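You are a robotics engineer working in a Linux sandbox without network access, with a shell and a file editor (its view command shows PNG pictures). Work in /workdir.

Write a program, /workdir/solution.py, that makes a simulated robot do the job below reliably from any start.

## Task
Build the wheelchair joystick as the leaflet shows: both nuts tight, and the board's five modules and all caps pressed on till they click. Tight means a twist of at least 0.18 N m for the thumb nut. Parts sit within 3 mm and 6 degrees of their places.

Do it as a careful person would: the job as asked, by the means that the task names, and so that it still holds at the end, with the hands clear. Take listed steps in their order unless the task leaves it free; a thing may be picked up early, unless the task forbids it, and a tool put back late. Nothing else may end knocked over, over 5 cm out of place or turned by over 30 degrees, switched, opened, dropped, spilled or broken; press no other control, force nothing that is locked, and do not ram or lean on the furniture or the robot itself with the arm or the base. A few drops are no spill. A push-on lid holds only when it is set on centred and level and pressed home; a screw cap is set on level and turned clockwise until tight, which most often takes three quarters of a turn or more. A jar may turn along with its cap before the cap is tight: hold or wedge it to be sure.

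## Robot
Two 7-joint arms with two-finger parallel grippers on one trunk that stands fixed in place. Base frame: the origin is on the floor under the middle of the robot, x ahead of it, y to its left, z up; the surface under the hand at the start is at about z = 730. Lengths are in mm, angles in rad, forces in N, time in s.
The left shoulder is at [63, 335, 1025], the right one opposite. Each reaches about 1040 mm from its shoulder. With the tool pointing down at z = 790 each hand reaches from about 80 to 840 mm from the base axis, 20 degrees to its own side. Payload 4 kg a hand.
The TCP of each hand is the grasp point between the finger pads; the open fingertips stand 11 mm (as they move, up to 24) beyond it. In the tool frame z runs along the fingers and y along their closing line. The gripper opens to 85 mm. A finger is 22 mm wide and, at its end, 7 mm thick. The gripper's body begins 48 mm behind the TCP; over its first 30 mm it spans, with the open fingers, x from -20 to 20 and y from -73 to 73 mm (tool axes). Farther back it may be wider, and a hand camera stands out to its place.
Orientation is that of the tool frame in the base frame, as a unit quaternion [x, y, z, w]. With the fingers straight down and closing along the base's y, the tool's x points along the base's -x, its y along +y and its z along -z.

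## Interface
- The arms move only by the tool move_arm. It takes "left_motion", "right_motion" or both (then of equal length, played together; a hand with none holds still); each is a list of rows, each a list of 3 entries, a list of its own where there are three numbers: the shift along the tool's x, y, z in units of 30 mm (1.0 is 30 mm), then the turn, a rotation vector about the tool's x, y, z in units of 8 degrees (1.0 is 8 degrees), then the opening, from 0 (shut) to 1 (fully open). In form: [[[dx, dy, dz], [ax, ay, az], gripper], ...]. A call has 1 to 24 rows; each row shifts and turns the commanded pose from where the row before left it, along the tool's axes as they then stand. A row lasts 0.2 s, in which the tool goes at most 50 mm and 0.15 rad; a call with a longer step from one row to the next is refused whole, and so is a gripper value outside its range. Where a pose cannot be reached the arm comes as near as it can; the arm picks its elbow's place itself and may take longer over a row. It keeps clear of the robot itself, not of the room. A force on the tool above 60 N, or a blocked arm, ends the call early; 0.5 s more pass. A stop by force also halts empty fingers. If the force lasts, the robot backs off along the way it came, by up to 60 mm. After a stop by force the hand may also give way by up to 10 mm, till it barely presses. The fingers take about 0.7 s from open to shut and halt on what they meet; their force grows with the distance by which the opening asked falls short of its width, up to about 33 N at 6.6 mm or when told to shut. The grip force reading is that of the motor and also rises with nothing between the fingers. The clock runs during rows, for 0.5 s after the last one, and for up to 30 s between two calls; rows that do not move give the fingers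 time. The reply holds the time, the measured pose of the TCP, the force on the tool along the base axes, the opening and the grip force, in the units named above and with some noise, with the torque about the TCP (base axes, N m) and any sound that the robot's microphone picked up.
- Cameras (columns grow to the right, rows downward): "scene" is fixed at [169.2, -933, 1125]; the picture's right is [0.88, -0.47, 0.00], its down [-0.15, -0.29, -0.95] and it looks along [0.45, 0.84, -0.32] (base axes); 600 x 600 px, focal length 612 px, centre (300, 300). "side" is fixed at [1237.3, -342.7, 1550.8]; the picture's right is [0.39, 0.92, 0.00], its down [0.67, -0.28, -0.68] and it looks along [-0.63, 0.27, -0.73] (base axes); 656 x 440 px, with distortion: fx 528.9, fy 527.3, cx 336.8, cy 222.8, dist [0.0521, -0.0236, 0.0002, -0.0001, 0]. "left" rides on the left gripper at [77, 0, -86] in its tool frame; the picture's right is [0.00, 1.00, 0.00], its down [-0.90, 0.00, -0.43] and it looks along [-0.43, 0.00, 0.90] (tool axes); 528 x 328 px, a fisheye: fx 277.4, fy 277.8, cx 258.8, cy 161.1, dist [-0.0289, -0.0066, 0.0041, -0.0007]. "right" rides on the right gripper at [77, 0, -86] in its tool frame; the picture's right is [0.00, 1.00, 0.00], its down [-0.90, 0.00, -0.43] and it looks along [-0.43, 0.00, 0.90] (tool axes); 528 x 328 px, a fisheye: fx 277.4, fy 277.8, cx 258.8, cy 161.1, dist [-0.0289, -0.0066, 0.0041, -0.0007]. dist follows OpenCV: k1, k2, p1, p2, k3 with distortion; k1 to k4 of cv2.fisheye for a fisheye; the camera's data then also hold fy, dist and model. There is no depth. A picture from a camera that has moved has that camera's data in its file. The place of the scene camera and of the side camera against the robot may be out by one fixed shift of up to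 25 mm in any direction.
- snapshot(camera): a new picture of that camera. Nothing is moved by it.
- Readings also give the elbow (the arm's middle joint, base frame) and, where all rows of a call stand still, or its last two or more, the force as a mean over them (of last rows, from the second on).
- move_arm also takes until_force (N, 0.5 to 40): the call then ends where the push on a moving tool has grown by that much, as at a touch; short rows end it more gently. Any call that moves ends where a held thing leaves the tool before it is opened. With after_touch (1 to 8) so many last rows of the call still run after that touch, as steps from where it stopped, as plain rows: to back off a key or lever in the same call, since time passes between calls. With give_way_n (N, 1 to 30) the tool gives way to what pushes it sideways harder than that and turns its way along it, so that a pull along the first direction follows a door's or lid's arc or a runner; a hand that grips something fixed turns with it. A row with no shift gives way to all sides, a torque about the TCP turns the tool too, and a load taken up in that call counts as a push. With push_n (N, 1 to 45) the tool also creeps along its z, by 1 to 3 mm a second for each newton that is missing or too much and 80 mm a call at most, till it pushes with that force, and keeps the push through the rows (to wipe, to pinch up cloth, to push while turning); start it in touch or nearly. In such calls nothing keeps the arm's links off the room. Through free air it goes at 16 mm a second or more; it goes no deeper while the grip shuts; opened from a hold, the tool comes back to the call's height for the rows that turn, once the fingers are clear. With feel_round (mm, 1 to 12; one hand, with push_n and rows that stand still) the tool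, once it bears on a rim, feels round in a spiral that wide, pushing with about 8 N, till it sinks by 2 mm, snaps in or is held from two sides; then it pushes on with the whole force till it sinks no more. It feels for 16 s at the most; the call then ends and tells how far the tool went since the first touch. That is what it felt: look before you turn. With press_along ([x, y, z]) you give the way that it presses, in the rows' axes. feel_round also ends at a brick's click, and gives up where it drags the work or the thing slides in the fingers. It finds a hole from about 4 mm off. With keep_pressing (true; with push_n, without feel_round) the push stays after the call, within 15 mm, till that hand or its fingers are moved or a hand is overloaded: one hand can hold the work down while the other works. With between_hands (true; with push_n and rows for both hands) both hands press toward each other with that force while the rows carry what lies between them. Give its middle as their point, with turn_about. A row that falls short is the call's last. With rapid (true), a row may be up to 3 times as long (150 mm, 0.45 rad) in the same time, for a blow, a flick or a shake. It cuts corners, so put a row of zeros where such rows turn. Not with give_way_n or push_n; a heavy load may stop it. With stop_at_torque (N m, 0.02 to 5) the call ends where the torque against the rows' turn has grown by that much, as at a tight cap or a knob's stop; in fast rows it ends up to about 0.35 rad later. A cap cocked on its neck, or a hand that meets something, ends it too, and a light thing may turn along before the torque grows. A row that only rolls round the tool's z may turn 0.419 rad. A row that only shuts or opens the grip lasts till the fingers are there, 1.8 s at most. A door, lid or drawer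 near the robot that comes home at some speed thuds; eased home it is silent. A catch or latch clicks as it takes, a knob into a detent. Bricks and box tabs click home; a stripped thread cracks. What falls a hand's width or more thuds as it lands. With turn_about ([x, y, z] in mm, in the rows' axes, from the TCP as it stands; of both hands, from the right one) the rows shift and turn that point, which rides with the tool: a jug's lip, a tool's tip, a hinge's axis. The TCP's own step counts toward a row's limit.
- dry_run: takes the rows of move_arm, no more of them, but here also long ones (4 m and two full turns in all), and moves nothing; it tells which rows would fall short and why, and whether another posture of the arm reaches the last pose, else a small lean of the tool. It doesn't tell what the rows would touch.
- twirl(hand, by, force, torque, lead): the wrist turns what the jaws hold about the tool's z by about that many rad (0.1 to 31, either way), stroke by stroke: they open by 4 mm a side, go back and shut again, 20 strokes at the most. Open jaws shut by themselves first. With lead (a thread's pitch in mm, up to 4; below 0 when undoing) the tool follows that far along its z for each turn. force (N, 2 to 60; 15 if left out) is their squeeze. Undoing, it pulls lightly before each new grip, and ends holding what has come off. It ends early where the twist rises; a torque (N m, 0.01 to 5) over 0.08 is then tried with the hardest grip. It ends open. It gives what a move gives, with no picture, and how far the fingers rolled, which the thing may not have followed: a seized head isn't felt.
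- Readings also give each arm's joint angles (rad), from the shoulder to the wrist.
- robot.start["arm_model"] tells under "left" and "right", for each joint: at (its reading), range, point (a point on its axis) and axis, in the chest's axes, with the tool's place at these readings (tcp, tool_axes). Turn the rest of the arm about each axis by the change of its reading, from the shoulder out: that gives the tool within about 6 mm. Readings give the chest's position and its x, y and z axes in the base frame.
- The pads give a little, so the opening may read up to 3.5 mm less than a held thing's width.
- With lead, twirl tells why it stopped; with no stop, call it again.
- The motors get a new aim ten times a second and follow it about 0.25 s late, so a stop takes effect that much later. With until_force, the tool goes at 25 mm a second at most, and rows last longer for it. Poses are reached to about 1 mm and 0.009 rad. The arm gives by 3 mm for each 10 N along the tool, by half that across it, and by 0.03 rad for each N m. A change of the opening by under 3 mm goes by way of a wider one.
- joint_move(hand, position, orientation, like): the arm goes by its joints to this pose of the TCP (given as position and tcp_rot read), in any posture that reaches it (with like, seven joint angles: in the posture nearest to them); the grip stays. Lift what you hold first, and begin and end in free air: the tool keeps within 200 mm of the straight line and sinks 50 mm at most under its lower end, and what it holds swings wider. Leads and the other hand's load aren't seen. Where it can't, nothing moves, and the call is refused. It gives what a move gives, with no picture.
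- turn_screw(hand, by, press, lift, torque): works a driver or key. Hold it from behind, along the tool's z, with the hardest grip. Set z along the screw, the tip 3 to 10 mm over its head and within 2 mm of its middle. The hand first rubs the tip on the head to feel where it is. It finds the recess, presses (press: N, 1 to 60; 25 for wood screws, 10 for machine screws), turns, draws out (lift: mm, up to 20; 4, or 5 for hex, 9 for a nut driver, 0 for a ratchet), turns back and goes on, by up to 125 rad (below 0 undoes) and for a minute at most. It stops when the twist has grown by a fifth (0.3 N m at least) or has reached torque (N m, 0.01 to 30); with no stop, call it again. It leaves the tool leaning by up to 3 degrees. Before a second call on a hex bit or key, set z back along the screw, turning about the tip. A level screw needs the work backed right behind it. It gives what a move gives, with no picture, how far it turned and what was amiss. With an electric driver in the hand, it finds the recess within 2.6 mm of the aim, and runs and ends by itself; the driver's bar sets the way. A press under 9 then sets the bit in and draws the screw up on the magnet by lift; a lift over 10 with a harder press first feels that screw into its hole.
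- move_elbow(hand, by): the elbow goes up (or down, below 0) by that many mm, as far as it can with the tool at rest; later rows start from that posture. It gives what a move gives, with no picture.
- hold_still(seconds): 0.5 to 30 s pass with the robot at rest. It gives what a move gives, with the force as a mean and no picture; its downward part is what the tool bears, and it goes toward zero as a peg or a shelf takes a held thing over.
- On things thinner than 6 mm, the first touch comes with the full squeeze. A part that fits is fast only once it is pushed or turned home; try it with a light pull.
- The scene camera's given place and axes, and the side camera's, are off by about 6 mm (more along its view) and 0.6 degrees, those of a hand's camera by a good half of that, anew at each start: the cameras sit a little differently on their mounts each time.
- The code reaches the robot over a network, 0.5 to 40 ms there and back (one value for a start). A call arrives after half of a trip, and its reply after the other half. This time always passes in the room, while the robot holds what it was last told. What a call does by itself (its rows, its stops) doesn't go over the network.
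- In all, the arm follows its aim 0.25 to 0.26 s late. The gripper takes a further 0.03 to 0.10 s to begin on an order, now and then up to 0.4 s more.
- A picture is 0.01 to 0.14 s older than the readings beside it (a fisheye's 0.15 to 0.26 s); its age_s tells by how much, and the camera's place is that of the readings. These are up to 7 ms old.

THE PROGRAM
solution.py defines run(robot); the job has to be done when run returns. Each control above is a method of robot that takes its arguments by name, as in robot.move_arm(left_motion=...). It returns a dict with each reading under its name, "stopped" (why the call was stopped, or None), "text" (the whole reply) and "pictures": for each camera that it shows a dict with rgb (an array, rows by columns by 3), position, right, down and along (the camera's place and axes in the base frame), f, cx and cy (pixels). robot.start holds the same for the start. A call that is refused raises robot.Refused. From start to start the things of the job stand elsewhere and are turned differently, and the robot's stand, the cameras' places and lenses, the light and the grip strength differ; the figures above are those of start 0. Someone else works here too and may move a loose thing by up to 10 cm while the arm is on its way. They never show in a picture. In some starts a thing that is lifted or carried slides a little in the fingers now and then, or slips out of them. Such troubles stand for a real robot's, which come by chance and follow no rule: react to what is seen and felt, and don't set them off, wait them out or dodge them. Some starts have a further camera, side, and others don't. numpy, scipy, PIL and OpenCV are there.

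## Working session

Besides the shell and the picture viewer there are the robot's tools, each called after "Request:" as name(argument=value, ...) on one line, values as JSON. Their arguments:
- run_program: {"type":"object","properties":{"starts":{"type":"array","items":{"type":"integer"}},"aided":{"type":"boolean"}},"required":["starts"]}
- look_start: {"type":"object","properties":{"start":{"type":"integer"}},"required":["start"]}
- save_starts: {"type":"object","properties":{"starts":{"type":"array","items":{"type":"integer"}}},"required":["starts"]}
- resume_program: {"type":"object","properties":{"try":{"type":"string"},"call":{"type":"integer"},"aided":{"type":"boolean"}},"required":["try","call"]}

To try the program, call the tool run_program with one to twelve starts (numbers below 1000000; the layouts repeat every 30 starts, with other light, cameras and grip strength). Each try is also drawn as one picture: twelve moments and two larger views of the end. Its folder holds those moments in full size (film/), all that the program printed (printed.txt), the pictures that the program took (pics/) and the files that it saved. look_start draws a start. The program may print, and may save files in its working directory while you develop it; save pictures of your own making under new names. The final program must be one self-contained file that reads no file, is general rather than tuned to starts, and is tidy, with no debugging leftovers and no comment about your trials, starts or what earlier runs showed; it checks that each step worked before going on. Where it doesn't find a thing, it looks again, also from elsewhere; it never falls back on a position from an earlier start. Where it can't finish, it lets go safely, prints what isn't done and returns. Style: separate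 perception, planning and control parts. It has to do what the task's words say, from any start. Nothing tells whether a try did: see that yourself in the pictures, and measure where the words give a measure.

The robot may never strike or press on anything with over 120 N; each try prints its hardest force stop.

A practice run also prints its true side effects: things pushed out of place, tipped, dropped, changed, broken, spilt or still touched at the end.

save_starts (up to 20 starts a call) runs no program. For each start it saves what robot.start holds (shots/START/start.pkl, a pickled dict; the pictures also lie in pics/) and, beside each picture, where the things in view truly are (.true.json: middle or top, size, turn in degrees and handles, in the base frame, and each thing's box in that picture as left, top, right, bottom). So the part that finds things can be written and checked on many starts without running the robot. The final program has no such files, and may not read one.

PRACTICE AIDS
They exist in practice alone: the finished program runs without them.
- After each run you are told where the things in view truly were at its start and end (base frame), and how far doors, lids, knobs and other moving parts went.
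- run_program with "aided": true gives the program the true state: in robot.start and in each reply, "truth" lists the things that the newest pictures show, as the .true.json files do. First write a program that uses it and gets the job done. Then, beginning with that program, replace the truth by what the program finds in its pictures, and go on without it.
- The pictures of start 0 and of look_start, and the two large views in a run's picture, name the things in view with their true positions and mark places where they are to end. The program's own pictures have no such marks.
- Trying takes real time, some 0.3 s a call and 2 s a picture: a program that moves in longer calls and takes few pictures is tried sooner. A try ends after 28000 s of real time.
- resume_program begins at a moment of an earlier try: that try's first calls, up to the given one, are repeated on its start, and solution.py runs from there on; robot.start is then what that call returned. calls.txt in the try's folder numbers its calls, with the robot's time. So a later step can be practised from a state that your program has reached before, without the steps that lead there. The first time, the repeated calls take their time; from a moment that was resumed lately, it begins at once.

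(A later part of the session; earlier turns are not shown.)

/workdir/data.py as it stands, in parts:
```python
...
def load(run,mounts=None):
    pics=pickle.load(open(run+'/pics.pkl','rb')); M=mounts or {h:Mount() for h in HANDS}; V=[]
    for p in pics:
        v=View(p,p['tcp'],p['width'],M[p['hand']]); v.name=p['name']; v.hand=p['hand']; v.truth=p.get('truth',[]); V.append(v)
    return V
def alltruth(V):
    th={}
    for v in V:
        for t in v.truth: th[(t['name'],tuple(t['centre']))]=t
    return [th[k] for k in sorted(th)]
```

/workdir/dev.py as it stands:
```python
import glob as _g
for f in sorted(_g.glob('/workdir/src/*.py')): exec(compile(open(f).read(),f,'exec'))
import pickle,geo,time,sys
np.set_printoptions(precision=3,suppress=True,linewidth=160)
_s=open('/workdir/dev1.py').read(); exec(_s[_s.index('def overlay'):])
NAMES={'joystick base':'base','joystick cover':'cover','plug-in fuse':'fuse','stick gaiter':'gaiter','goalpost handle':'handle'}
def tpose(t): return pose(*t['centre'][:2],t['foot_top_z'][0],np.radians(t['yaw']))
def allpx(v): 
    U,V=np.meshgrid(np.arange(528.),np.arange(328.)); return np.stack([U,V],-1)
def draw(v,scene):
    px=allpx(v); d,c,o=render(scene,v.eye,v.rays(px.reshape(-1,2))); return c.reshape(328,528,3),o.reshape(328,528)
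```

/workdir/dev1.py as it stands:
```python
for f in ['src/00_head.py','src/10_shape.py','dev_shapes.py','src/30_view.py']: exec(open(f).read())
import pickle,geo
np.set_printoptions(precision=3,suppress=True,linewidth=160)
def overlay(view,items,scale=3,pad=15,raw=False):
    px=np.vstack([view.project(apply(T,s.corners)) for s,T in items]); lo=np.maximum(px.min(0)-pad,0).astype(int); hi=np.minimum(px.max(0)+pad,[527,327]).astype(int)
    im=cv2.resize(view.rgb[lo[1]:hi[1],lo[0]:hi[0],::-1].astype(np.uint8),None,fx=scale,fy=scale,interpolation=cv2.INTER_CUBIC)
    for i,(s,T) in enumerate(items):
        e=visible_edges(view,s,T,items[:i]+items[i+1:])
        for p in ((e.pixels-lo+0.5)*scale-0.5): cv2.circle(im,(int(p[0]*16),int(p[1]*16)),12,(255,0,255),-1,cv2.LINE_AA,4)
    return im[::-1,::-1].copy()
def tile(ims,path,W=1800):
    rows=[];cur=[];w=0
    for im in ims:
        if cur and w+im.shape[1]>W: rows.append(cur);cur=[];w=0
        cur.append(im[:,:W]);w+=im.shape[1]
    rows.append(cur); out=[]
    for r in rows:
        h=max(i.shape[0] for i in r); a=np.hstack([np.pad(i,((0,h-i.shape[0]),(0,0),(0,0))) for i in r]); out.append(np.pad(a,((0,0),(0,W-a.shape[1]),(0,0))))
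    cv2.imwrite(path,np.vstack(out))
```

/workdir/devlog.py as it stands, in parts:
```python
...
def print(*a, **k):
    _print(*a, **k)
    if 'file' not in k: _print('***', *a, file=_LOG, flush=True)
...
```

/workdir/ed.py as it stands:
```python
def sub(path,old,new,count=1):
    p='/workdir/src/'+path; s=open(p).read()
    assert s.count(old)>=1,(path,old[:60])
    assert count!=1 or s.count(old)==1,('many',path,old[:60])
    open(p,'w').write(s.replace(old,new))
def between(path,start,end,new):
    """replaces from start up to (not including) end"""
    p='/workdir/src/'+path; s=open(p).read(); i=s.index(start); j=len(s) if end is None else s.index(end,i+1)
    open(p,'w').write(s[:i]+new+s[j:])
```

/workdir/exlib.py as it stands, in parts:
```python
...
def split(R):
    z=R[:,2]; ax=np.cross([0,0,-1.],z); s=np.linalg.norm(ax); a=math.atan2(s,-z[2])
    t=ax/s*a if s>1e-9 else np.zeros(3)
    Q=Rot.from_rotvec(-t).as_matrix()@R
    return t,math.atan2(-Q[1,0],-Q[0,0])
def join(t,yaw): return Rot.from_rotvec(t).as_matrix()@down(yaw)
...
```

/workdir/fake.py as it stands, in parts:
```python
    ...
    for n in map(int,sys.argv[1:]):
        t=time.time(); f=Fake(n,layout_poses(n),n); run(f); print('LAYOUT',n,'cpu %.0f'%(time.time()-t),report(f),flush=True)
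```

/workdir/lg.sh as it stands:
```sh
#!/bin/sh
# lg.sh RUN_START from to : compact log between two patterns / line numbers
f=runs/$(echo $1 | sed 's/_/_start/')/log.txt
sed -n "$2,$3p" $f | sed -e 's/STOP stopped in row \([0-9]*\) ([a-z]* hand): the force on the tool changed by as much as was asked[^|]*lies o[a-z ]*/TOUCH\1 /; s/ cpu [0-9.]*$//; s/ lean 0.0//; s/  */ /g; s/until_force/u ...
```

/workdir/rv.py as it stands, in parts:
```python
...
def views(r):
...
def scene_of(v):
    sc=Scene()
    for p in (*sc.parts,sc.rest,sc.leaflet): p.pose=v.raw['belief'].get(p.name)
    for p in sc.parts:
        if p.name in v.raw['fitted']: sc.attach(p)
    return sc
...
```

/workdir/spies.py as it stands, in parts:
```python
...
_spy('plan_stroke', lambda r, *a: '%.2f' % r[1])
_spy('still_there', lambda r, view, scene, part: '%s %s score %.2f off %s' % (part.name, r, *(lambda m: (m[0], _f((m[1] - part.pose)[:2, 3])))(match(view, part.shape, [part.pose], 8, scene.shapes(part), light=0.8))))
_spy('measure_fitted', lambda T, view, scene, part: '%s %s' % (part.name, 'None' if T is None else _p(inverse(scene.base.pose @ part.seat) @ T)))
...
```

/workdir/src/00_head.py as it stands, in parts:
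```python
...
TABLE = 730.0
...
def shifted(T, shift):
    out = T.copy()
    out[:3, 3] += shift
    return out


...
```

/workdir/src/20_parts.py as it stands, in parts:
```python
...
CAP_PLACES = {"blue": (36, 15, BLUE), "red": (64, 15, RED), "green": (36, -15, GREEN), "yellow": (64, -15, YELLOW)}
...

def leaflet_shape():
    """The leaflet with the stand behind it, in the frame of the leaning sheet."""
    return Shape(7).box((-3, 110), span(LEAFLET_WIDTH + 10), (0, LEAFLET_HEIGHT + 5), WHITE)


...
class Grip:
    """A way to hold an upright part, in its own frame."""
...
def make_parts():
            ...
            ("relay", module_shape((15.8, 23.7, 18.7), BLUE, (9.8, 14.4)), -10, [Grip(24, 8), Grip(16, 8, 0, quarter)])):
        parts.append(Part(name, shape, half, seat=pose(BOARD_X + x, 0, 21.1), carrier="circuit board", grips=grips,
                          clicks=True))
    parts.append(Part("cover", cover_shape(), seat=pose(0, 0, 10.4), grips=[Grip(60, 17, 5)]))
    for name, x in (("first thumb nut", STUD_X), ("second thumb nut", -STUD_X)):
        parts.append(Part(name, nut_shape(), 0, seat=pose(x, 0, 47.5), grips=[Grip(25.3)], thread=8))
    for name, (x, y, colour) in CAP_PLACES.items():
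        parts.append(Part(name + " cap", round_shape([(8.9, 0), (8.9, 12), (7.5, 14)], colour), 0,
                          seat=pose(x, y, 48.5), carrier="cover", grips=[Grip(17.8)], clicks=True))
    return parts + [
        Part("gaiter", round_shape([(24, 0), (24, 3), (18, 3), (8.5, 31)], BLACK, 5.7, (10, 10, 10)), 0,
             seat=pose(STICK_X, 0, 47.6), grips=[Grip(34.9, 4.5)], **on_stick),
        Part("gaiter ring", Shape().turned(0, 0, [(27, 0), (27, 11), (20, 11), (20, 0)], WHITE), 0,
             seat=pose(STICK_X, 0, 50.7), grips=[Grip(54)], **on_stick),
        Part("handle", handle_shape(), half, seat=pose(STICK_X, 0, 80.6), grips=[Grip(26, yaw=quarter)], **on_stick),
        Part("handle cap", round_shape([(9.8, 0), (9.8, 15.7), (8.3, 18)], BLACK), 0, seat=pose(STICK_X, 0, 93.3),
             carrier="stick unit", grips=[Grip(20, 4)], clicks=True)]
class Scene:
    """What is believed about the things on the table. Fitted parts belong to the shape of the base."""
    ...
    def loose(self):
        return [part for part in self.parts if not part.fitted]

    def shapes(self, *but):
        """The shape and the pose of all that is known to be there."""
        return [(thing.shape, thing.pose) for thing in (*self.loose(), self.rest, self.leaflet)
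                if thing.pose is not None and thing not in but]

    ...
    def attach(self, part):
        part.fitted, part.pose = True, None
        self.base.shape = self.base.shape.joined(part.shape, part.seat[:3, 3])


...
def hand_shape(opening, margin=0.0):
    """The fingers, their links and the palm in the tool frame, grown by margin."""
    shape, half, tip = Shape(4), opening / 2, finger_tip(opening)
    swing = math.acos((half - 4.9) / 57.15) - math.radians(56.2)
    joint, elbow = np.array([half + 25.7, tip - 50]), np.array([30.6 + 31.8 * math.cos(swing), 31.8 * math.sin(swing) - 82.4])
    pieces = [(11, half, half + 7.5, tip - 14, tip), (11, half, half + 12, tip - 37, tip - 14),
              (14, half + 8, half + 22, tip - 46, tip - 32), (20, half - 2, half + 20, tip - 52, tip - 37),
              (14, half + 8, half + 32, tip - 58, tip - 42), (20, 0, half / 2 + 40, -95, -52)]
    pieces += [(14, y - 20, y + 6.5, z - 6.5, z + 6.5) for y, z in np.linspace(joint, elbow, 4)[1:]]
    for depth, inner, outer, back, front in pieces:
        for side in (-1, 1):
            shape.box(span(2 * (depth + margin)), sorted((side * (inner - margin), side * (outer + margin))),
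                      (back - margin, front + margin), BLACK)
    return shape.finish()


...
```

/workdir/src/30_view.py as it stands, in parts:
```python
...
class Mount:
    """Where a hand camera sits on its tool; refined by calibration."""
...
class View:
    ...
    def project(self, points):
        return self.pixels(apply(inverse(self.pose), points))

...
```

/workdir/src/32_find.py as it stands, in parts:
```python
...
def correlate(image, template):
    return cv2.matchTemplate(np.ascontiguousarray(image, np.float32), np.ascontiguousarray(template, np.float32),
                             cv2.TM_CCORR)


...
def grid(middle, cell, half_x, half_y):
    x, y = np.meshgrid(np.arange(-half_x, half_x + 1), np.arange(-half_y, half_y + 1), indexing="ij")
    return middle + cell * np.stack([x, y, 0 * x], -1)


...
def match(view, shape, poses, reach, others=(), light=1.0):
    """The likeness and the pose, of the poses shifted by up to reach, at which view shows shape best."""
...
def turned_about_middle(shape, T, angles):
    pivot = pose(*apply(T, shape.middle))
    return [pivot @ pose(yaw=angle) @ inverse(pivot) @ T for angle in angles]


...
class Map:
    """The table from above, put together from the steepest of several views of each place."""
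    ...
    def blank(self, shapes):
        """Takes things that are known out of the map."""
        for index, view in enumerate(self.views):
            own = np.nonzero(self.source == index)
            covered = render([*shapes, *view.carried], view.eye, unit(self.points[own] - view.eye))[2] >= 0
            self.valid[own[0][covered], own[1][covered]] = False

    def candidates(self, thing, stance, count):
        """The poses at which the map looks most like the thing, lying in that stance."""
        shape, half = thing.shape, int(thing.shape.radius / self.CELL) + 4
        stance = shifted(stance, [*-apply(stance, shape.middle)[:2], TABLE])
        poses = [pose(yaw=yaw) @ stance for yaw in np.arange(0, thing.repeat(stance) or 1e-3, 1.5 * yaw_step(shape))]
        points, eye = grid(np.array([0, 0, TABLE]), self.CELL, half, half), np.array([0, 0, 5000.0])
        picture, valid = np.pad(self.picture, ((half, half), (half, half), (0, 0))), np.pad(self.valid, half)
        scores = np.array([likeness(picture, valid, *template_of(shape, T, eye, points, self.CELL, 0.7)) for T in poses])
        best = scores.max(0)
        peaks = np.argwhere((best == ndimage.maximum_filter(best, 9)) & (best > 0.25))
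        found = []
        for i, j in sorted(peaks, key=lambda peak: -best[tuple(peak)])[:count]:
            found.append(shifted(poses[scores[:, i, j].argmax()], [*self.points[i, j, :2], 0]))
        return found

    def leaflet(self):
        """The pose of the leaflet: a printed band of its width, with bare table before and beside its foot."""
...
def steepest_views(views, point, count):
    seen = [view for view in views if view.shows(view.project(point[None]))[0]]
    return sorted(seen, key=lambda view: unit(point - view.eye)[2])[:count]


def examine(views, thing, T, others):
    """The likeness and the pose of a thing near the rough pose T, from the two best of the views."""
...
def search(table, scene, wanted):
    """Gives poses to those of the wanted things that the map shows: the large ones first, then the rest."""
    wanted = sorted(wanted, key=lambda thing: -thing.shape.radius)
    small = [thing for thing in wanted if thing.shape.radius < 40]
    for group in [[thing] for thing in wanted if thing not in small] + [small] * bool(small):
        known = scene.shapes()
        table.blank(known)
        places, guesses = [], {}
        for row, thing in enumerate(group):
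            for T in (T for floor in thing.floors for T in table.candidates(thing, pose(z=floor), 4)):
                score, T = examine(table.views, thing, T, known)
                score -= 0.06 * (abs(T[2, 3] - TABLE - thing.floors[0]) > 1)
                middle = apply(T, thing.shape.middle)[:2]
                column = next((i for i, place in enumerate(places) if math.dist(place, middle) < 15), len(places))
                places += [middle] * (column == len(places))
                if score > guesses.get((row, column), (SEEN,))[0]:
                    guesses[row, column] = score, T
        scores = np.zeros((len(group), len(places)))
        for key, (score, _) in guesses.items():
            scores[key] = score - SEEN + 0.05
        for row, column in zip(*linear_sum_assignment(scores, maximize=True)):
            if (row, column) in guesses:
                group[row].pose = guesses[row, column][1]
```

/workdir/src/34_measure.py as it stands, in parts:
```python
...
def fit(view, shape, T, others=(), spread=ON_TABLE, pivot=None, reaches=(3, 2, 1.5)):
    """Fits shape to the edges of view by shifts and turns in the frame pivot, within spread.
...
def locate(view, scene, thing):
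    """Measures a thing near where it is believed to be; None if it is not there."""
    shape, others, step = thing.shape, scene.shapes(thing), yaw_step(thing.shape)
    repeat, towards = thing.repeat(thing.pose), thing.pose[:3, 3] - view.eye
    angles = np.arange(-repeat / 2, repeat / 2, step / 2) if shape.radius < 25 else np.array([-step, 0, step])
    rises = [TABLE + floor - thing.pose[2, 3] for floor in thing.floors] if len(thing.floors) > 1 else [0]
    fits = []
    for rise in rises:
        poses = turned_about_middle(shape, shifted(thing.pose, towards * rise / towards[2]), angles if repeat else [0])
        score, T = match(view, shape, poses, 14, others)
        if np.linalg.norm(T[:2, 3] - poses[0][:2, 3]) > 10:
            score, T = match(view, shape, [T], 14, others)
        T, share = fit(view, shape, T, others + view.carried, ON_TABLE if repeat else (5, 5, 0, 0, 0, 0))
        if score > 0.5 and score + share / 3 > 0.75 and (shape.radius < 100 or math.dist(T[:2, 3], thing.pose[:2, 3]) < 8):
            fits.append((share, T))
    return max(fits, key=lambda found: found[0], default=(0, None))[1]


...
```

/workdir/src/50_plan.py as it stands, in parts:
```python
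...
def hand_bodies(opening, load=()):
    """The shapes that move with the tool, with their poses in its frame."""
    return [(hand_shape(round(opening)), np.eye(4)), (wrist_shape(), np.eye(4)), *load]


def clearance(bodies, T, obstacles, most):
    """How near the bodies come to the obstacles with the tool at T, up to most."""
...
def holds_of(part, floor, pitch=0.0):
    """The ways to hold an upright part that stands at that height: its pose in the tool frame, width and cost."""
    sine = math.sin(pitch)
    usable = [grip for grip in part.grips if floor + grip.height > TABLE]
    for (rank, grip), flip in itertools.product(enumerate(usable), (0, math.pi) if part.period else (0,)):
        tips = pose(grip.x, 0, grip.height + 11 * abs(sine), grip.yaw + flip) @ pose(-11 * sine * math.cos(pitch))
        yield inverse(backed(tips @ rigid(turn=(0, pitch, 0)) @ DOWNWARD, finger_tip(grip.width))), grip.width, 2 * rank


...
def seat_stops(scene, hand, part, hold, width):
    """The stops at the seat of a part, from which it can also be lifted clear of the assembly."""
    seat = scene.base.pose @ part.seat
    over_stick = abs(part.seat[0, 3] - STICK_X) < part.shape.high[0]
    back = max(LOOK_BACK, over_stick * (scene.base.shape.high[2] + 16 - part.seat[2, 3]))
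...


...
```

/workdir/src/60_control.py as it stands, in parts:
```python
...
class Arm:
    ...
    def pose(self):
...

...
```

View /workdir/tmp/a.png

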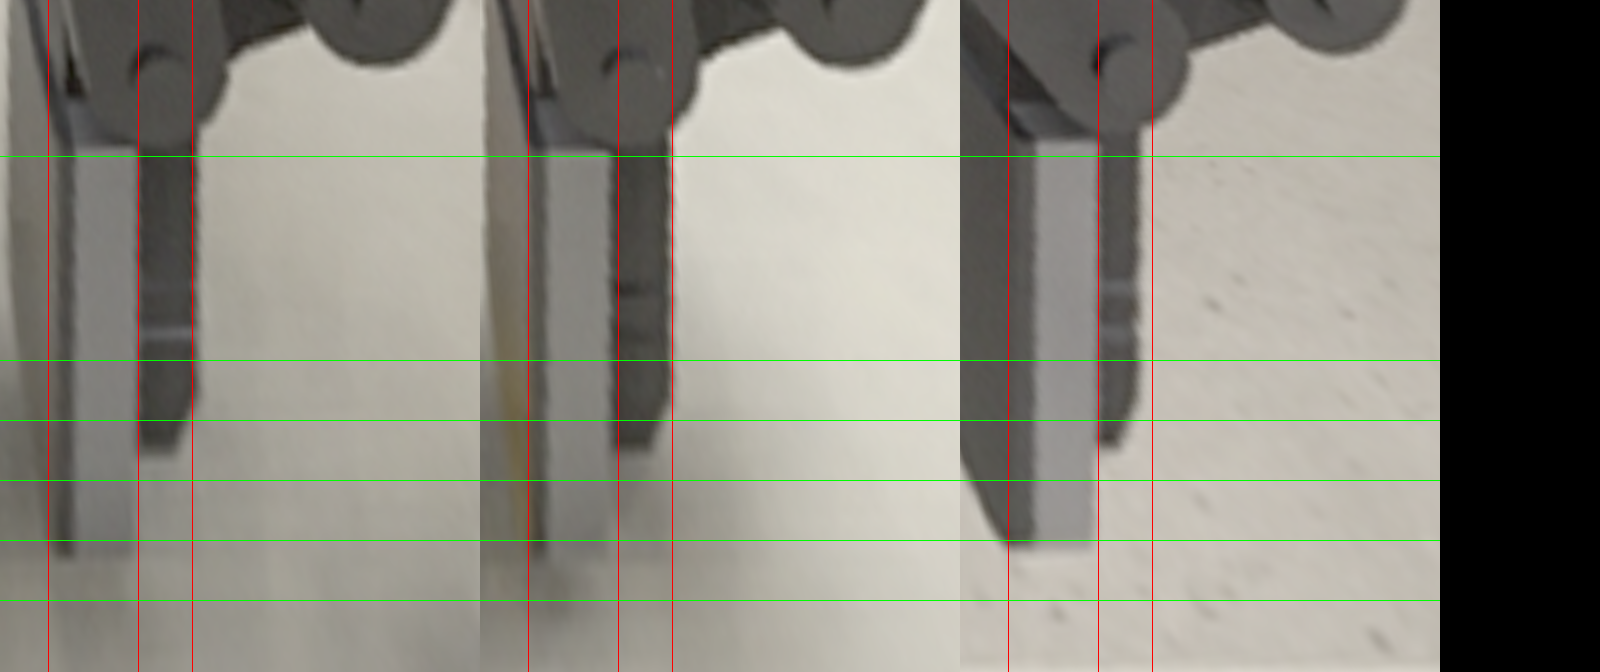

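```bash
cd /workdir && export OMP_NUM_THREADS=1 OPENBLAS_NUM_THREADS=1 && cat > e1.py <<'E'
from ed import *
sub('20_parts.py','''[(11, half, half + 7.5, tip - 14, tip), (11, half, half + 12, tip - 37, tip - 14),
''','''[(11, half, half + 7.5, tip - 37, tip), (8, half, half + 11.3, tip - 11, tip - 7.5),
              (8, half, half + 13, tip - 37, tip - 11),
''')
sub('20_parts.py','grips=[Grip(17.8)]','grips=[Grip(17.8), Grip(17.8, 6.5)]')
E
python3 e1.py; cat > t22.py <<'E'
exec(open('dev.py').read())
sc=Scene(); sc.base.pose=pose(480,0,TABLE,math.pi/2)
for part in sc.parts[1:]:
    out=[]
    for hold,width,cost in holds_of(part,TABLE+14*(part.name=='circuit board')):
        st=seat_stops(sc,'left',part,hold,width)
        out.append('%d:%s'%(cost,' '.join('%.1f/%d/%.1f'%(s.cost,round(s.opening-width),clearance(hand_bodies(s.opening),s.tool,sc.shapes(part),9)) for s in st[:2])+'(n%d)'%len(st)))
    print(part.name,out[::2] if part.period else out); sc.attach(part)
E
python3 t22.py; cat > t23.py <<'E'
exec(open('rv.py').read().split("if __name__")[0])
V=views('016_12'); sc=scene_of(V[127]); cap=sc.part('handle cap'); table=Map(V[:6],(620,-30),(400,700))
for v in V[:6]: v.mount=Mount()
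for T in table.candidates(cap,pose(),8):
    s,T2=examine(table.views,cap,T,[]); print(T2[:2,3],round(s,2))
for i in (127,129,131):
    sc=scene_of(V[i]); cap=sc.part('handle cap'); s,T=match(V[i],cap.shape,[cap.pose],14); print(s,fit(V[i],cap.shape,T)[1])
im=np.clip(128+128*table.picture[...,:1]*np.ones(3)+np.dstack([0*table.picture[...,0],-60*table.picture[...,1],60*table.picture[...,1]]),0,255); im[~table.valid]=(0,80,0)
cv2.imwrite('tmp/a.png',cv2.resize(im[::-1,::-1].astype(np.uint8),None,fx=1.7,fy=1.7))
E
python3 t23.py
```

```text
stick unit ['0:0.0/14/9.0 0.0/14/9.0(n4)']
centring cone ['0:1.1/14/4.1 1.1/14/4.1(n22)']
circuit board ['0:4.1/14/1.8(n1)', '2:0.0/14/9.0(n1)']
buzzer ['0:0.5/14/5.7 0.5/14/5.7(n22)']
fuse ['0:0.3/14/6.2 0.3/14/6.2(n2)', '2:(n0)']
radio module ['0:0.6/14/5.0(n1)', '2:(n0)']
display ['0:0.0/14/9.0 0.0/14/9.0(n2)', '2:(n0)']
relay ['0:0.6/14/4.9 0.6/14/4.9(n2)', '2:(n0)']
cover ['0:0.0/14/9.0(n1)']
first thumb nut ['0:1.7/14/3.5 1.7/14/3.5(n22)']
second thumb nut ['0:1.8/14/3.5 1.8/14/3.5(n16)']
blue cap ['0:1.0/14/4.0 1.0/14/4.0(n22)', '2:0.3/14/6.1 0.3/14/6.1(n22)']
red cap ['0:1.2/14/3.6 1.2/14/3.6(n10)', '2:1.0/9/6.1 1.0/9/6.1(n10)']
green cap ['0:2.2/9/3.2 2.3/9/3.1(n12)', '2:1.7/9/4.1 2.0/5/5.3(n12)']
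yellow cap ['0:(n0)', '2:(n0)']
gaiter ['0:0.2/14/6.8 0.2/14/6.8(n22)']
gaiter ring ['0:0.0/14/9.0 0.0/14/8.8(n13)']
handle ['0:0.4/14/5.8 0.4/14/5.8(n2)']
handle cap ['0:0.1/14/7.0 0.1/14/7.0(n22)']
[281.737 261.187] 0.88
[1012.03  -527.543] 0.81
[ 989.829 -527.858] 0.82
[ 239.334 -538.42 ] 0.76
[ 268.773 -256.016] 0.87
[822.214  51.486] 0.78
[ 266.402 -537.963] 0.81
[ 351.972 -539.987] 0.97
0.7124432921409607 0.2526201545616376
0.5877857208251953 0.0995269898599353
0.7718538641929626 0.12704348784226333
```

View /workdir/tmp/a.png

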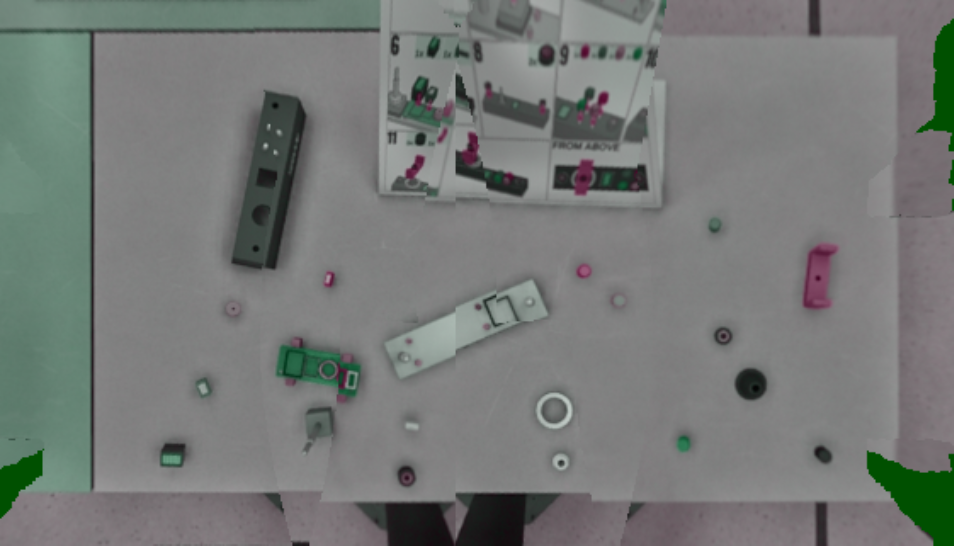

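```bash
cd /workdir && export OMP_NUM_THREADS=1 OPENBLAS_NUM_THREADS=1 && grep -h "plan_transfer circuit" runs/016*/log.txt | cut -c1-80 | awk 'NR%2==0'; cat > e1.py <<'E'
from ed import *
sub('20_parts.py','grips=[Grip(17.8), Grip(17.8, 6.5)]','grips=[Grip(17.8), Grip(17.8, 2, 5)]')
sub('50_plan.py','(0, math.pi) if part.period else (0,)','(0, math.pi)):\n        if flip and not (part.period or grip.x)) :\n            continue\nXX')
s=open('/workdir/src/50_plan.py').read().replace("(part.period or grip.x)) :\n            continue\nXX):\n","(part.period or grip.x):\n            continue\n"); open('/workdir/src/50_plan.py','w').write(s)
between('32_find.py','    def candidates(self','        shape, half =','''    def clutter(self, radius):
        """For each cell, how much of the ring just beyond that radius round it is not bare table."""
        half = int((radius + 32) / self.CELL)
        away = np.linalg.norm(grid(np.zeros(3), self.CELL, half, half), axis=-1)
        ring = (away > radius + 8) & (away < radius + 32)
        marked = np.clip(np.linalg.norm(self.picture, axis=-1) / 0.2 - 0.4, 0, 1) * self.valid
        return correlate(np.pad(marked, half), ring) / (correlate(np.pad(self.valid, half), ring) + 1)

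    def candidates(self, thing, stance, count):
        """The poses at which the map looks most like the thing, lying in that stance, with the clutter there."""
''')
between('32_find.py','        best = scores.max(0)','    def leaflet','''        clutter = self.clutter(shape.radius)
        best = scores.max(0) - 0.6 * clutter
        peaks = np.argwhere((best == ndimage.maximum_filter(best, 9)) & (best > 0.2))
        return [(shifted(poses[scores[:, i, j].argmax()], [*self.points[i, j, :2], 0]), clutter[i, j])
                for i, j in sorted(peaks, key=lambda peak: -best[tuple(peak)])[:count]]

''')
sub('32_find.py','''            for T in (T for floor in thing.floors for T in table.candidates(thing, pose(z=floor), 4)):
                score, T = examine(table.views, thing, T, known)
                score -= 0.06 * (abs(T[2, 3] - TABLE - thing.floors[0]) > 1)
''','''            for T, clutter in (found for floor in thing.floors for found in table.candidates(thing, pose(z=floor), 5)):
                score, T = examine(table.views, thing, T, known)
                score -= 0.4 * max(0, clutter - 0.15) + 0.06 * (abs(T[2, 3] - TABLE - thing.floors[0]) > 1)
''')
E
python3 e1.py; python3 t22.py | grep "cap\|board"; cat > t24.py <<'E'
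exec(open('rv.py').read().split("if __name__")[0])
# score / share of close looks
for r in sys.argv[1:]:
    out=[]
    for v in views(r):
        if not v.name.endswith(('pick.look','aim.look','fit.look')): continue
        sc=scene_of(v)
        if v.name.endswith('pick.look'):
            p=min([p for p in sc.loose() if p.pose is not None],key=lambda p:math.dist(p.pose[:2,3],v.tool[:2,3]))
            if v.tool[2,3]-p.pose[2,3]<62: continue
        else: p=sc.base
        s,T=match(v,p.shape,turned_about_middle(p.shape,p.pose,[0,-.1,.1,-.2,.2] if p.period else [0]),14,sc.shapes(p)); sh=fit(v,p.shape,T,sc.shapes(p)+v.carried)[1]
        out.append((round(sh,2),round(s,2),p.name,v.i))
    print(r,sorted(out)[:7],'low score',sorted(out,key=lambda o:o[1])[:3])
E
(python3 t24.py 016_4 016_8 & python3 t24.py 016_12 016_14; wait) | sed 's/np.float64//g'; ls runs/010_start30; cat data.py | head -30
```

```text
   > plan_transfer circuit board left cost 0.0 open 60.0  cpu 0.2
   > plan_transfer circuit board left cost 0.0 open 60.0  cpu 0.1
   > plan_transfer circuit board left cost 0.0 open 60.0  cpu 0.2
   > plan_transfer circuit board left cost 0.0 open 60.0  cpu 0.2
circuit board ['0:4.1/14/1.8(n1)', '2:0.0/14/9.0(n1)']
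blue cap ['0:1.0/14/4.0 1.0/14/4.0(n22)', '2:1.0/14/4.0 1.0/14/4.0(n20)', '2:1.0/14/4.0 1.3/14/3.5(n21)']
red cap ['0:1.2/14/3.6 1.2/14/3.6(n10)', '2:1.3/14/3.5 1.3/14/3.5(n10)', '2:1.3/14/3.5 1.3/14/3.5(n9)']
green cap ['0:2.2/9/3.2 2.3/9/3.1(n12)', '2:2.1/9/3.3 2.2/9/3.1(n11)', '2:1.8/14/2.9 2.0/9/3.5(n12)']
yellow cap ['0:(n0)', '2:4.7/5/1.9 8.4/5/1.0(n2)', '2:4.7/5/1.9 8.4/5/1.0(n2)']
handle cap ['0:0.1/14/7.0 0.1/14/7.0(n22)']
016_4 [((0.59), 0.93, 'base', 108), ((0.6), 0.95, 'base', 101), ((0.61), 0.83, 'base', 22), ((0.63), 0.88, 'base', 19), ((0.63), 0.92, 'base', 73), ((0.63), 0.93, 'base', 100), ((0.63), 0.95, 'base', 104)] low score [((0.71), 0.75, 'gaiter ring', 118), ((0.61), 0.83, 'base', 22), ((0.69), 0.84, 'base', 18)]
016_8 [((0.53), 0.94, 'base', 50), ((0.58), 0.91, 'base', 124), ((0.59), 0.91, 'base', 119), ((0.59), 0.92, 'base', 128), ((0.6), 0.88, 'base', 22), ((0.6), 0.91, 'base', 42), ((0.61), 0.94, 'base', 106)] low score [((0.73), 0.81, 'gaiter ring', 116), ((0.75), 0.85, 'centring cone', 16), ((0.78), 0.85, 'circuit board', 20)]
016_12 [((0.09), 0.79, 'handle cap', 139), ((0.1), 0.59, 'handle cap', 129), ((0.1), 0.81, 'handle cap', 141), ((0.11), 0.79, 'handle cap', 143), ((0.11), 0.8, 'handle cap', 137), ((0.13), 0.77, 'handle cap', 131), ((0.15), 0.81, 'handle cap', 133)] low score [((0.1), 0.59, 'handle cap', 129), ((0.25), 0.71, 'handle cap', 127), ((0.13), 0.77, 'handle cap', 131)]
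016_14 [((0.57), 0.87, 'base', 22), ((0.66), 0.89, 'base', 34), ((0.68), 0.92, 'base', 127), ((0.69), 0.91, 'base', 35), ((0.69), 0.95, 'handle', 125), ((0.7), 0.87, 'base', 18), ((0.7), 0.95, 'base', 120)] low score [((0.74), 0.71, 'gaiter ring', 121), ((0.83), 0.77, 'radio module', 32), ((0.86), 0.85, 'centring cone', 16)]
calls.txt
film
film.png
pics
pics.pkl
printed.txt
solution.py
exec(open('dev.py').read())
def load(run,mounts=None):
    pics=pickle.load(open(run+'/pics.pkl','rb')); M=mounts or {h:Mount() for h in HANDS}; V=[]
    for p in pics:
        v=View(p,p['tcp'],p['width'],M[p['hand']]); v.name=p['name']; v.hand=p['hand']; v.truth=p.get('truth',[]); V.append(v)
    return V
def alltruth(V):
    th={}
    for v in V:
        for t in v.truth: th[(t['name'],tuple(t['centre']))]=t
    return [th[k] for k in sorted(th)]
```

```bash
cd /workdir && export OMP_NUM_THREADS=1 OPENBLAS_NUM_THREADS=1 && grep -n "clutter" src/32_find.py | head -3 && sed -n '/^def holds_of/,/^def stops_at/p' src/50_plan.py && cat > e1.py <<'E'
from ed import *
sub('34_measure.py','''        if score > 0.5 and score + share / 3 > 0.75 and (shape.radius < 100 or math.dist(T[:2, 3], thing.pose[:2, 3]) < 8):
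''','''        far = shape.radius > 100 and math.dist(T[:2, 3], thing.pose[:2, 3]) > 8
        if score > 0.5 and share > 0.35 and score + share / 3 > 0.75 and not far:
''')
E
python3 e1.py; sed -i 's/out\[::2\] if part.period else out/out/' t22.py; python3 t22.py | grep "board\|radio\|cover"; cat > t25.py <<'E'
exec(open('data.py').read()); exec(open('rv.py').read().split("if __name__")[0].split("\n",2)[2])
NM={'key cap':None}
for r in sys.argv[1:]:
    if r.startswith('010'): V=load('runs/'+r.replace('_','_start'))[:6]
    else:
        V=views(r)[:6]
        for v in V: v.mount=Mount()
    t=time.time(); sc=Scene(); table=Map(V,(620,-30),(400,700)); sc.leaflet.pose=table.leaflet(); search(table,sc,sc.parts)
    th=alltruth(V); bad=[]
    for p in sc.parts:
        if p.pose is None: bad.append(p.name+' MISSING'); continue
        c=[q for q in th if NAMES.get(q['name'],q['name']) in p.name or (q['name']=='key cap' and p.name.split()[0] in CAP_PLACES)]
        d=min([math.dist(q['centre'][:2],p.pose[:2,3]) for q in c] or [-1])
        if not 0<=d<9: bad.append('%s %.0f at %s'%(p.name,d,p.pose[:2,3].round()))
    print(r,'cpu %.0f'%(time.time()-t),bad,flush=True)
E
(python3 t25.py 010_30 010_31 010_32 010_33 010_34 010_35 016_12 016_14 015_7 & python3 t25.py 010_36 010_37 010_38 010_39 010_40 010_41 016_4 016_8 015_10; wait)
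```

```text
98:    def clutter(self, radius):
107:        """The poses at which the map looks most like the thing, lying in that stance, with the clutter there."""
114:        clutter = self.clutter(shape.radius)
def holds_of(part, floor, pitch=0.0):
    """The ways to hold an upright part that stands at that height: its pose in the tool frame, width and cost."""
    sine = math.sin(pitch)
    usable = [grip for grip in part.grips if floor + grip.height > TABLE]
    for (rank, grip), flip in itertools.product(enumerate(usable), (0, math.pi)):
        if flip and not (part.period or grip.x):
            continue
        tips = pose(grip.x, 0, grip.height + 11 * abs(sine), grip.yaw + flip) @ pose(-11 * sine * math.cos(pitch))
        yield inverse(backed(tips @ rigid(turn=(0, pitch, 0)) @ DOWNWARD, finger_tip(grip.width))), grip.width, 2 * rank


def stops_at(hand, poses, hold, width, obstacles, back):
circuit board ['0:4.1/14/1.8(n1)', '0:0.1/14/7.1(n1)', '2:0.0/14/9.0(n1)', '2:0.0/14/9.0(n1)']
radio module ['0:0.6/14/5.0(n1)', '0:0.6/14/5.0(n1)', '2:(n0)', '2:(n0)']
cover ['0:0.0/14/9.0(n1)', '0:0.0/14/9.0(n1)']
010_36 cpu 50 ['radio module MISSING', 'first thumb nut 15 at [ 668. -643.]', 'second thumb nut 11 at [ 632. -274.]', 'blue cap -1 at [ 649. -452.]', 'red cap -1 at [ 688. -136.]', 'green cap -1 at [ 669. -359.]', 'yellow cap -1 at [ 715. -303.]']
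010_30 cpu 50 ['buzzer 11 at [428. 272.]', 'radio module MISSING', 'blue cap -1 at [ 587. -397.]', 'red cap -1 at [ 495. -364.]', 'green cap -1 at [ 680. -217.]', 'yellow cap -1 at [ 754. -245.]']
010_37 cpu 48 ['blue cap -1 at [ 805. -390.]', 'red cap -1 at [ 786. -431.]', 'green cap -1 at [ 712. -243.]', 'yellow cap -1 at [ 685. -543.]']
010_31 cpu 49 ['blue cap -1 at [ 486. -448.]', 'red cap -1 at [ 537. -121.]', 'green cap -1 at [ 613. -247.]', 'yellow cap -1 at [460. -88.]']
010_32 cpu 45 ['blue cap -1 at [ 814. -489.]', 'red cap -1 at [ 641. -346.]', 'green cap -1 at [ 507. -180.]', 'yellow cap -1 at [ 591. -354.]']
010_38 cpu 47 ['blue cap -1 at [ 586. -475.]', 'red cap -1 at [401. -69.]', 'green cap -1 at [ 605. -149.]', 'yellow cap -1 at [350. -66.]']
010_33 cpu 45 ['blue cap -1 at [ 598. -192.]', 'red cap -1 at [ 627. -307.]', 'green cap -1 at [ 671. -493.]', 'yellow cap -1 at [ 561. -137.]']
010_39 cpu 45 ['stick unit MISSING', 'fuse 11 at [471. 510.]', 'blue cap -1 at [ 471. -142.]', 'red cap -1 at [ 330. -340.]', 'green cap -1 at [ 479. -217.]', 'yellow cap -1 at [ 390. -208.]']
010_40 cpu 44 ['blue cap -1 at [803. -86.]', 'red cap -1 at [ 485. -208.]', 'green cap -1 at [744.  39.]', 'yellow cap -1 at [ 484. -268.]']
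010_34 cpu 44 ['blue cap -1 at [ 429. -221.]', 'red cap -1 at [ 530. -337.]', 'green cap -1 at [ 713. -164.]', 'yellow cap -1 at [ 499. -296.]']
010_41 cpu 44 ['blue cap -1 at [ 447. -180.]', 'red cap -1 at [380. 175.]', 'green cap -1 at [ 553. -345.]', 'yellow cap -1 at [374. 221.]']
010_35 cpu 44 ['blue cap -1 at [ 656. -164.]', 'red cap -1 at [ 494. -179.]', 'green cap -1 at [ 385. -122.]', 'yellow cap -1 at [387. 233.]']
016_4 cpu 47 ['blue cap -1 at [ 431. -229.]', 'red cap -1 at [ 531. -344.]', 'green cap -1 at [ 718. -169.]', 'yellow cap -1 at [ 500. -303.]']
016_12 cpu 49 ['blue cap -1 at [ 692. -382.]', 'red cap -1 at [ 623. -188.]', 'green cap -1 at [ 368. -336.]', 'yellow cap -1 at [ 579. -239.]']
016_8 cpu 47 ['blue cap -1 at [ 584. -483.]', 'red cap -1 at [391. -68.]', 'green cap -1 at [ 605. -157.]', 'yellow cap -1 at [339. -65.]']
016_14 cpu 46 ['radio module MISSING', 'blue cap -1 at [ 309. -258.]', 'red cap -1 at [ 335. -357.]', 'green cap -1 at [362. -74.]', 'yellow cap -1 at [ 413. -333.]']
015_10 cpu 46 ['blue cap -1 at [795. -90.]', 'red cap -1 at [ 482. -215.]', 'green cap -1 at [739.  34.]', 'yellow cap -1 at [ 482. -274.]']
015_7 cpu 47 ['radio module 9 at [912. 210.]', 'blue cap -1 at [ 806. -388.]', 'red cap -1 at [ 786. -429.]', 'green cap -1 at [ 713. -240.]', 'yellow cap -1 at [ 686. -538.]']
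```

```bash
cd /workdir && export OMP_NUM_THREADS=1 OPENBLAS_NUM_THREADS=1 && grep -h "search missing" runs/016*/log.txt; cat > t26.py <<'E'
exec(open('data.py').read()); exec(open('rv.py').read().split("if __name__")[0].split("\n",2)[2])
ims=[]
for r,name in (('010_36','radio module'),('010_30','radio module'),('016_14','radio module'),('010_39','stick unit')):
    if r.startswith('010'): V=load('runs/'+r.replace('_','_start'))[:6]
    else:
        V=views(r)[:6]
        for v in V: v.mount=Mount()
    sc=Scene(); table=Map(V,(620,-30),(400,700)); table.blank([(sc.leaflet.shape,table.leaflet())]); p=sc.part(name); q=[t for t in alltruth(V) if t['name']==name][0]
    print(r,name,q['centre'])
    for T,c in table.candidates(p,pose(),12):
        if math.dist(T[:2,3],q['centre'][:2])<30: print('  cand',T[:2,3],'clutter %.2f'%c,'score %.2f'%examine(V,p,T,[])[0])
    print('  ranks',[int(math.dist(T[:2,3],q['centre'][:2])) for T,c in table.candidates(p,pose(),12)])
    print('  truth', examine(V,p,tpose(q),[])[0])
    for v in steepest_views(V,np.array(q['centre'],float),2):
        u,w=v.project(np.array(q['centre'],float)).astype(int); im=np.pad(v.rgb,((50,50),(50,50),(0,0)))[w:w+100,u:u+100,::-1].astype(np.uint8); ims.append(cv2.resize(im,None,fx=2,fy=2,interpolation=cv2.INTER_CUBIC))
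tile(ims,'tmp/a.png',1600)
E
python3 t26.py
```

```text
   > search missing [] cpu 45.4
   > search missing [] cpu 45.7
   > search missing [] cpu 45.6
   > search missing [] cpu 45.0
010_36 radio module [453.0, 278.0, 740.0]
  cand [452.5 280. ] clutter 0.12 score 0.90
  ranks [400, 2, 886, 479, 969, 492, 825, 848, 935, 466, 884, 883]
  truth 0.9019507765769958
010_30 radio module [782.0, 385.0, 740.0]
  cand [790.  382.5] clutter 0.01 score 0.74
  ranks [8, 652, 745, 733, 762, 716, 460, 549, 513, 802, 500, 846]
  truth 0.7437911629676819
016_14 radio module [262.0, 136.0, 740.0]
  cand [255. 135.] clutter 0.32 score 0.82
  ranks [736, 7, 311, 424, 295, 626, 629, 637, 605, 380, 176, 326]
  truth 0.8298107385635376
010_39 stick unit [312.0, 72.0, 777.0]
  cand [317.5  70. ] clutter 0.38 score 0.69
  ranks [115, 186, 733, 5, 198, 743, 876, 902, 443, 457, 457, 118]
  truth 0.7226209044456482
```

View /workdir/tmp/a.png

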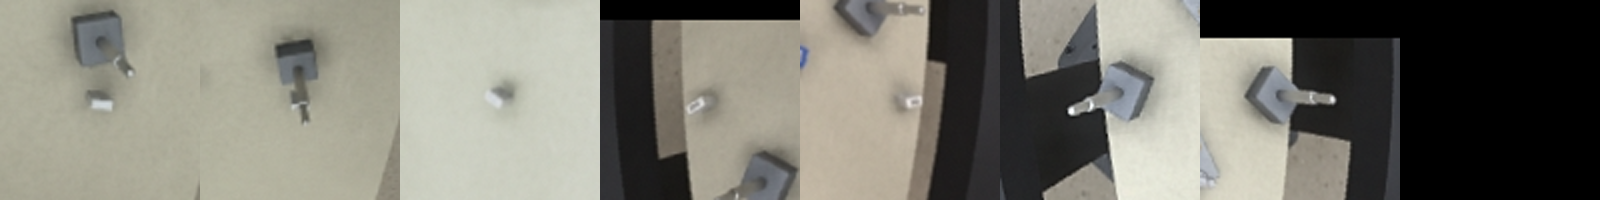

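```bash
cd /workdir && for f in runs/01[2-6]_start*/log.txt; do grep -B3 -H "slipped out\|shifted in the" $f | grep -v "^--" | sed 's/runs.//; s/.log.txt//; s/F\[.*Tz[-0-9.]*//' | cut -c1-200; done; grep -l "left the tool" runs/0*/printed.txt runs/0*/calls.txt 2>/dev/null; ./lg.sh 016_12 '/cover slipped/' '/Fitted the cover/' 150 | head -12; ls runs | awk -F_ '{print $1}' | uniq -c | tr '\n' ' '
```

```text
012_start3-#126 t257 r pick.set_opening r2  p[563.5 112.3 751.9] y-1.80 w45.8   
012_start3-#127 t258 r pick.move r2  p[563.5 112.1 774.5] y-1.80 w45.8   
012_start3-#128 t260 r fit.seat.aim.travel.move r12  p[575.5 -5.1 776.6] y-1.68 w0.0  STOP stopped in row 7 (right hand): the held thing left the tool; the commanded pose is now the measured one 
012_start3:*** Setback: the circuit board slipped out of the fingers.
013_start3-#566 t1086 r fit.seat.advance r4 until_force=2.5 p[663.8 -109.5 809.1] e[-0.3 -0.3 -0.3] y-1.60 w13.1   
013_start3-#567 t1087 r fit.seat.advance r7 until_force=2 p[663.9 -109.3 807.9] e[-0.2 -0.1 6.5] y-1.61 w13.1  STOP stopped in row 3 (right hand): the force on the tool changed by as much as was asked
013_start3-#568 t1104 r fit.seat.feel_in r2 push_n=8 feel_round=5 p[655.2 -100.5 802.3] e[-8.9 8.7 0.9] y-1.62 w12.4   
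013_start3:*** Setback: the red cap slipped out of the fingers.
016_start12-#194 t361 l pick.set_opening r2  p[749.6 276.0 766.0] e[-0.6 0.2 0.1] y2.94 w60.1   
016_start12-#195 t362 l pick.move r3  p[748.8 275.2 787.9] e[-0.8 -0.8 -0.1] y2.94 w60.1   
016_start12-#196 t365 l fit.seat.aim.travel.move r22  p[708.8 170.3 861.5] y-2.39 w0.0  STOP stopped in row 11 (left hand): the held thing left the tool; the commanded pose is now the measured one 
016_start12:*** Setback: the cover slipped out of the fingers.
runs/008_start13/printed.txt
*** Setback: the cover slipped out of the fingers.
#197 t366 l recover.set_opening r1 p[708.5 169.0 861.1] y-2.39 w0.0 F[0.0 -0.3 -0.1] Tz0.00 
#198 t367 l recover.withdraw.move r5 p[707.0 169.2 891.4] e[-1.4 -0.0 0.3] y-2.39 w0.0 F[-0.0 0.3 0.4] Tz0.03 
#199 t368 l seek.travel.move r1 p[707.8 169.8 896.7] e[0.8 0.6 0.0] y-2.39 w0.0 F[0.5 0.1 0.1] Tz-0.01 
#200 t370 l seek.travel.move r9 p[650.3 134.1 918.6] e[0.9 -1.9 0.7] y-2.61 w85.0 F[-0.2 0.2 -0.0] Tz0.01 
#201 t370 PIC 46 left seek.look
 > search 
 cover [726.6 215.1 730.0] yaw 12.9 TRUE joystick cover [726 215] z730 yaw 14 tilt 0
 > plan_transfer cover left cost 0.6 open 74.0 
#202 t378 l pick.travel.move r1 p[650.2 134.1 918.6] e[-0.1 0.0 0.0] y-2.61 w85.0 F[-0.2 -0.1 0.0] Tz-0.01 
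#203 t380 l pick.travel.move r9 p[731.3 218.8 825.2] e[-0.2 2.6 -0.7] y-2.92 w74.3 F[0.1 -0.2 -0.1] Tz0.00 
#204 t380 PIC 47 left pick.look
      1 003       1 004       1 005       1 006       1 007       1 008       1 009      12 010       4 011       4 012       4 013       1 014       4 015       4 016 
```

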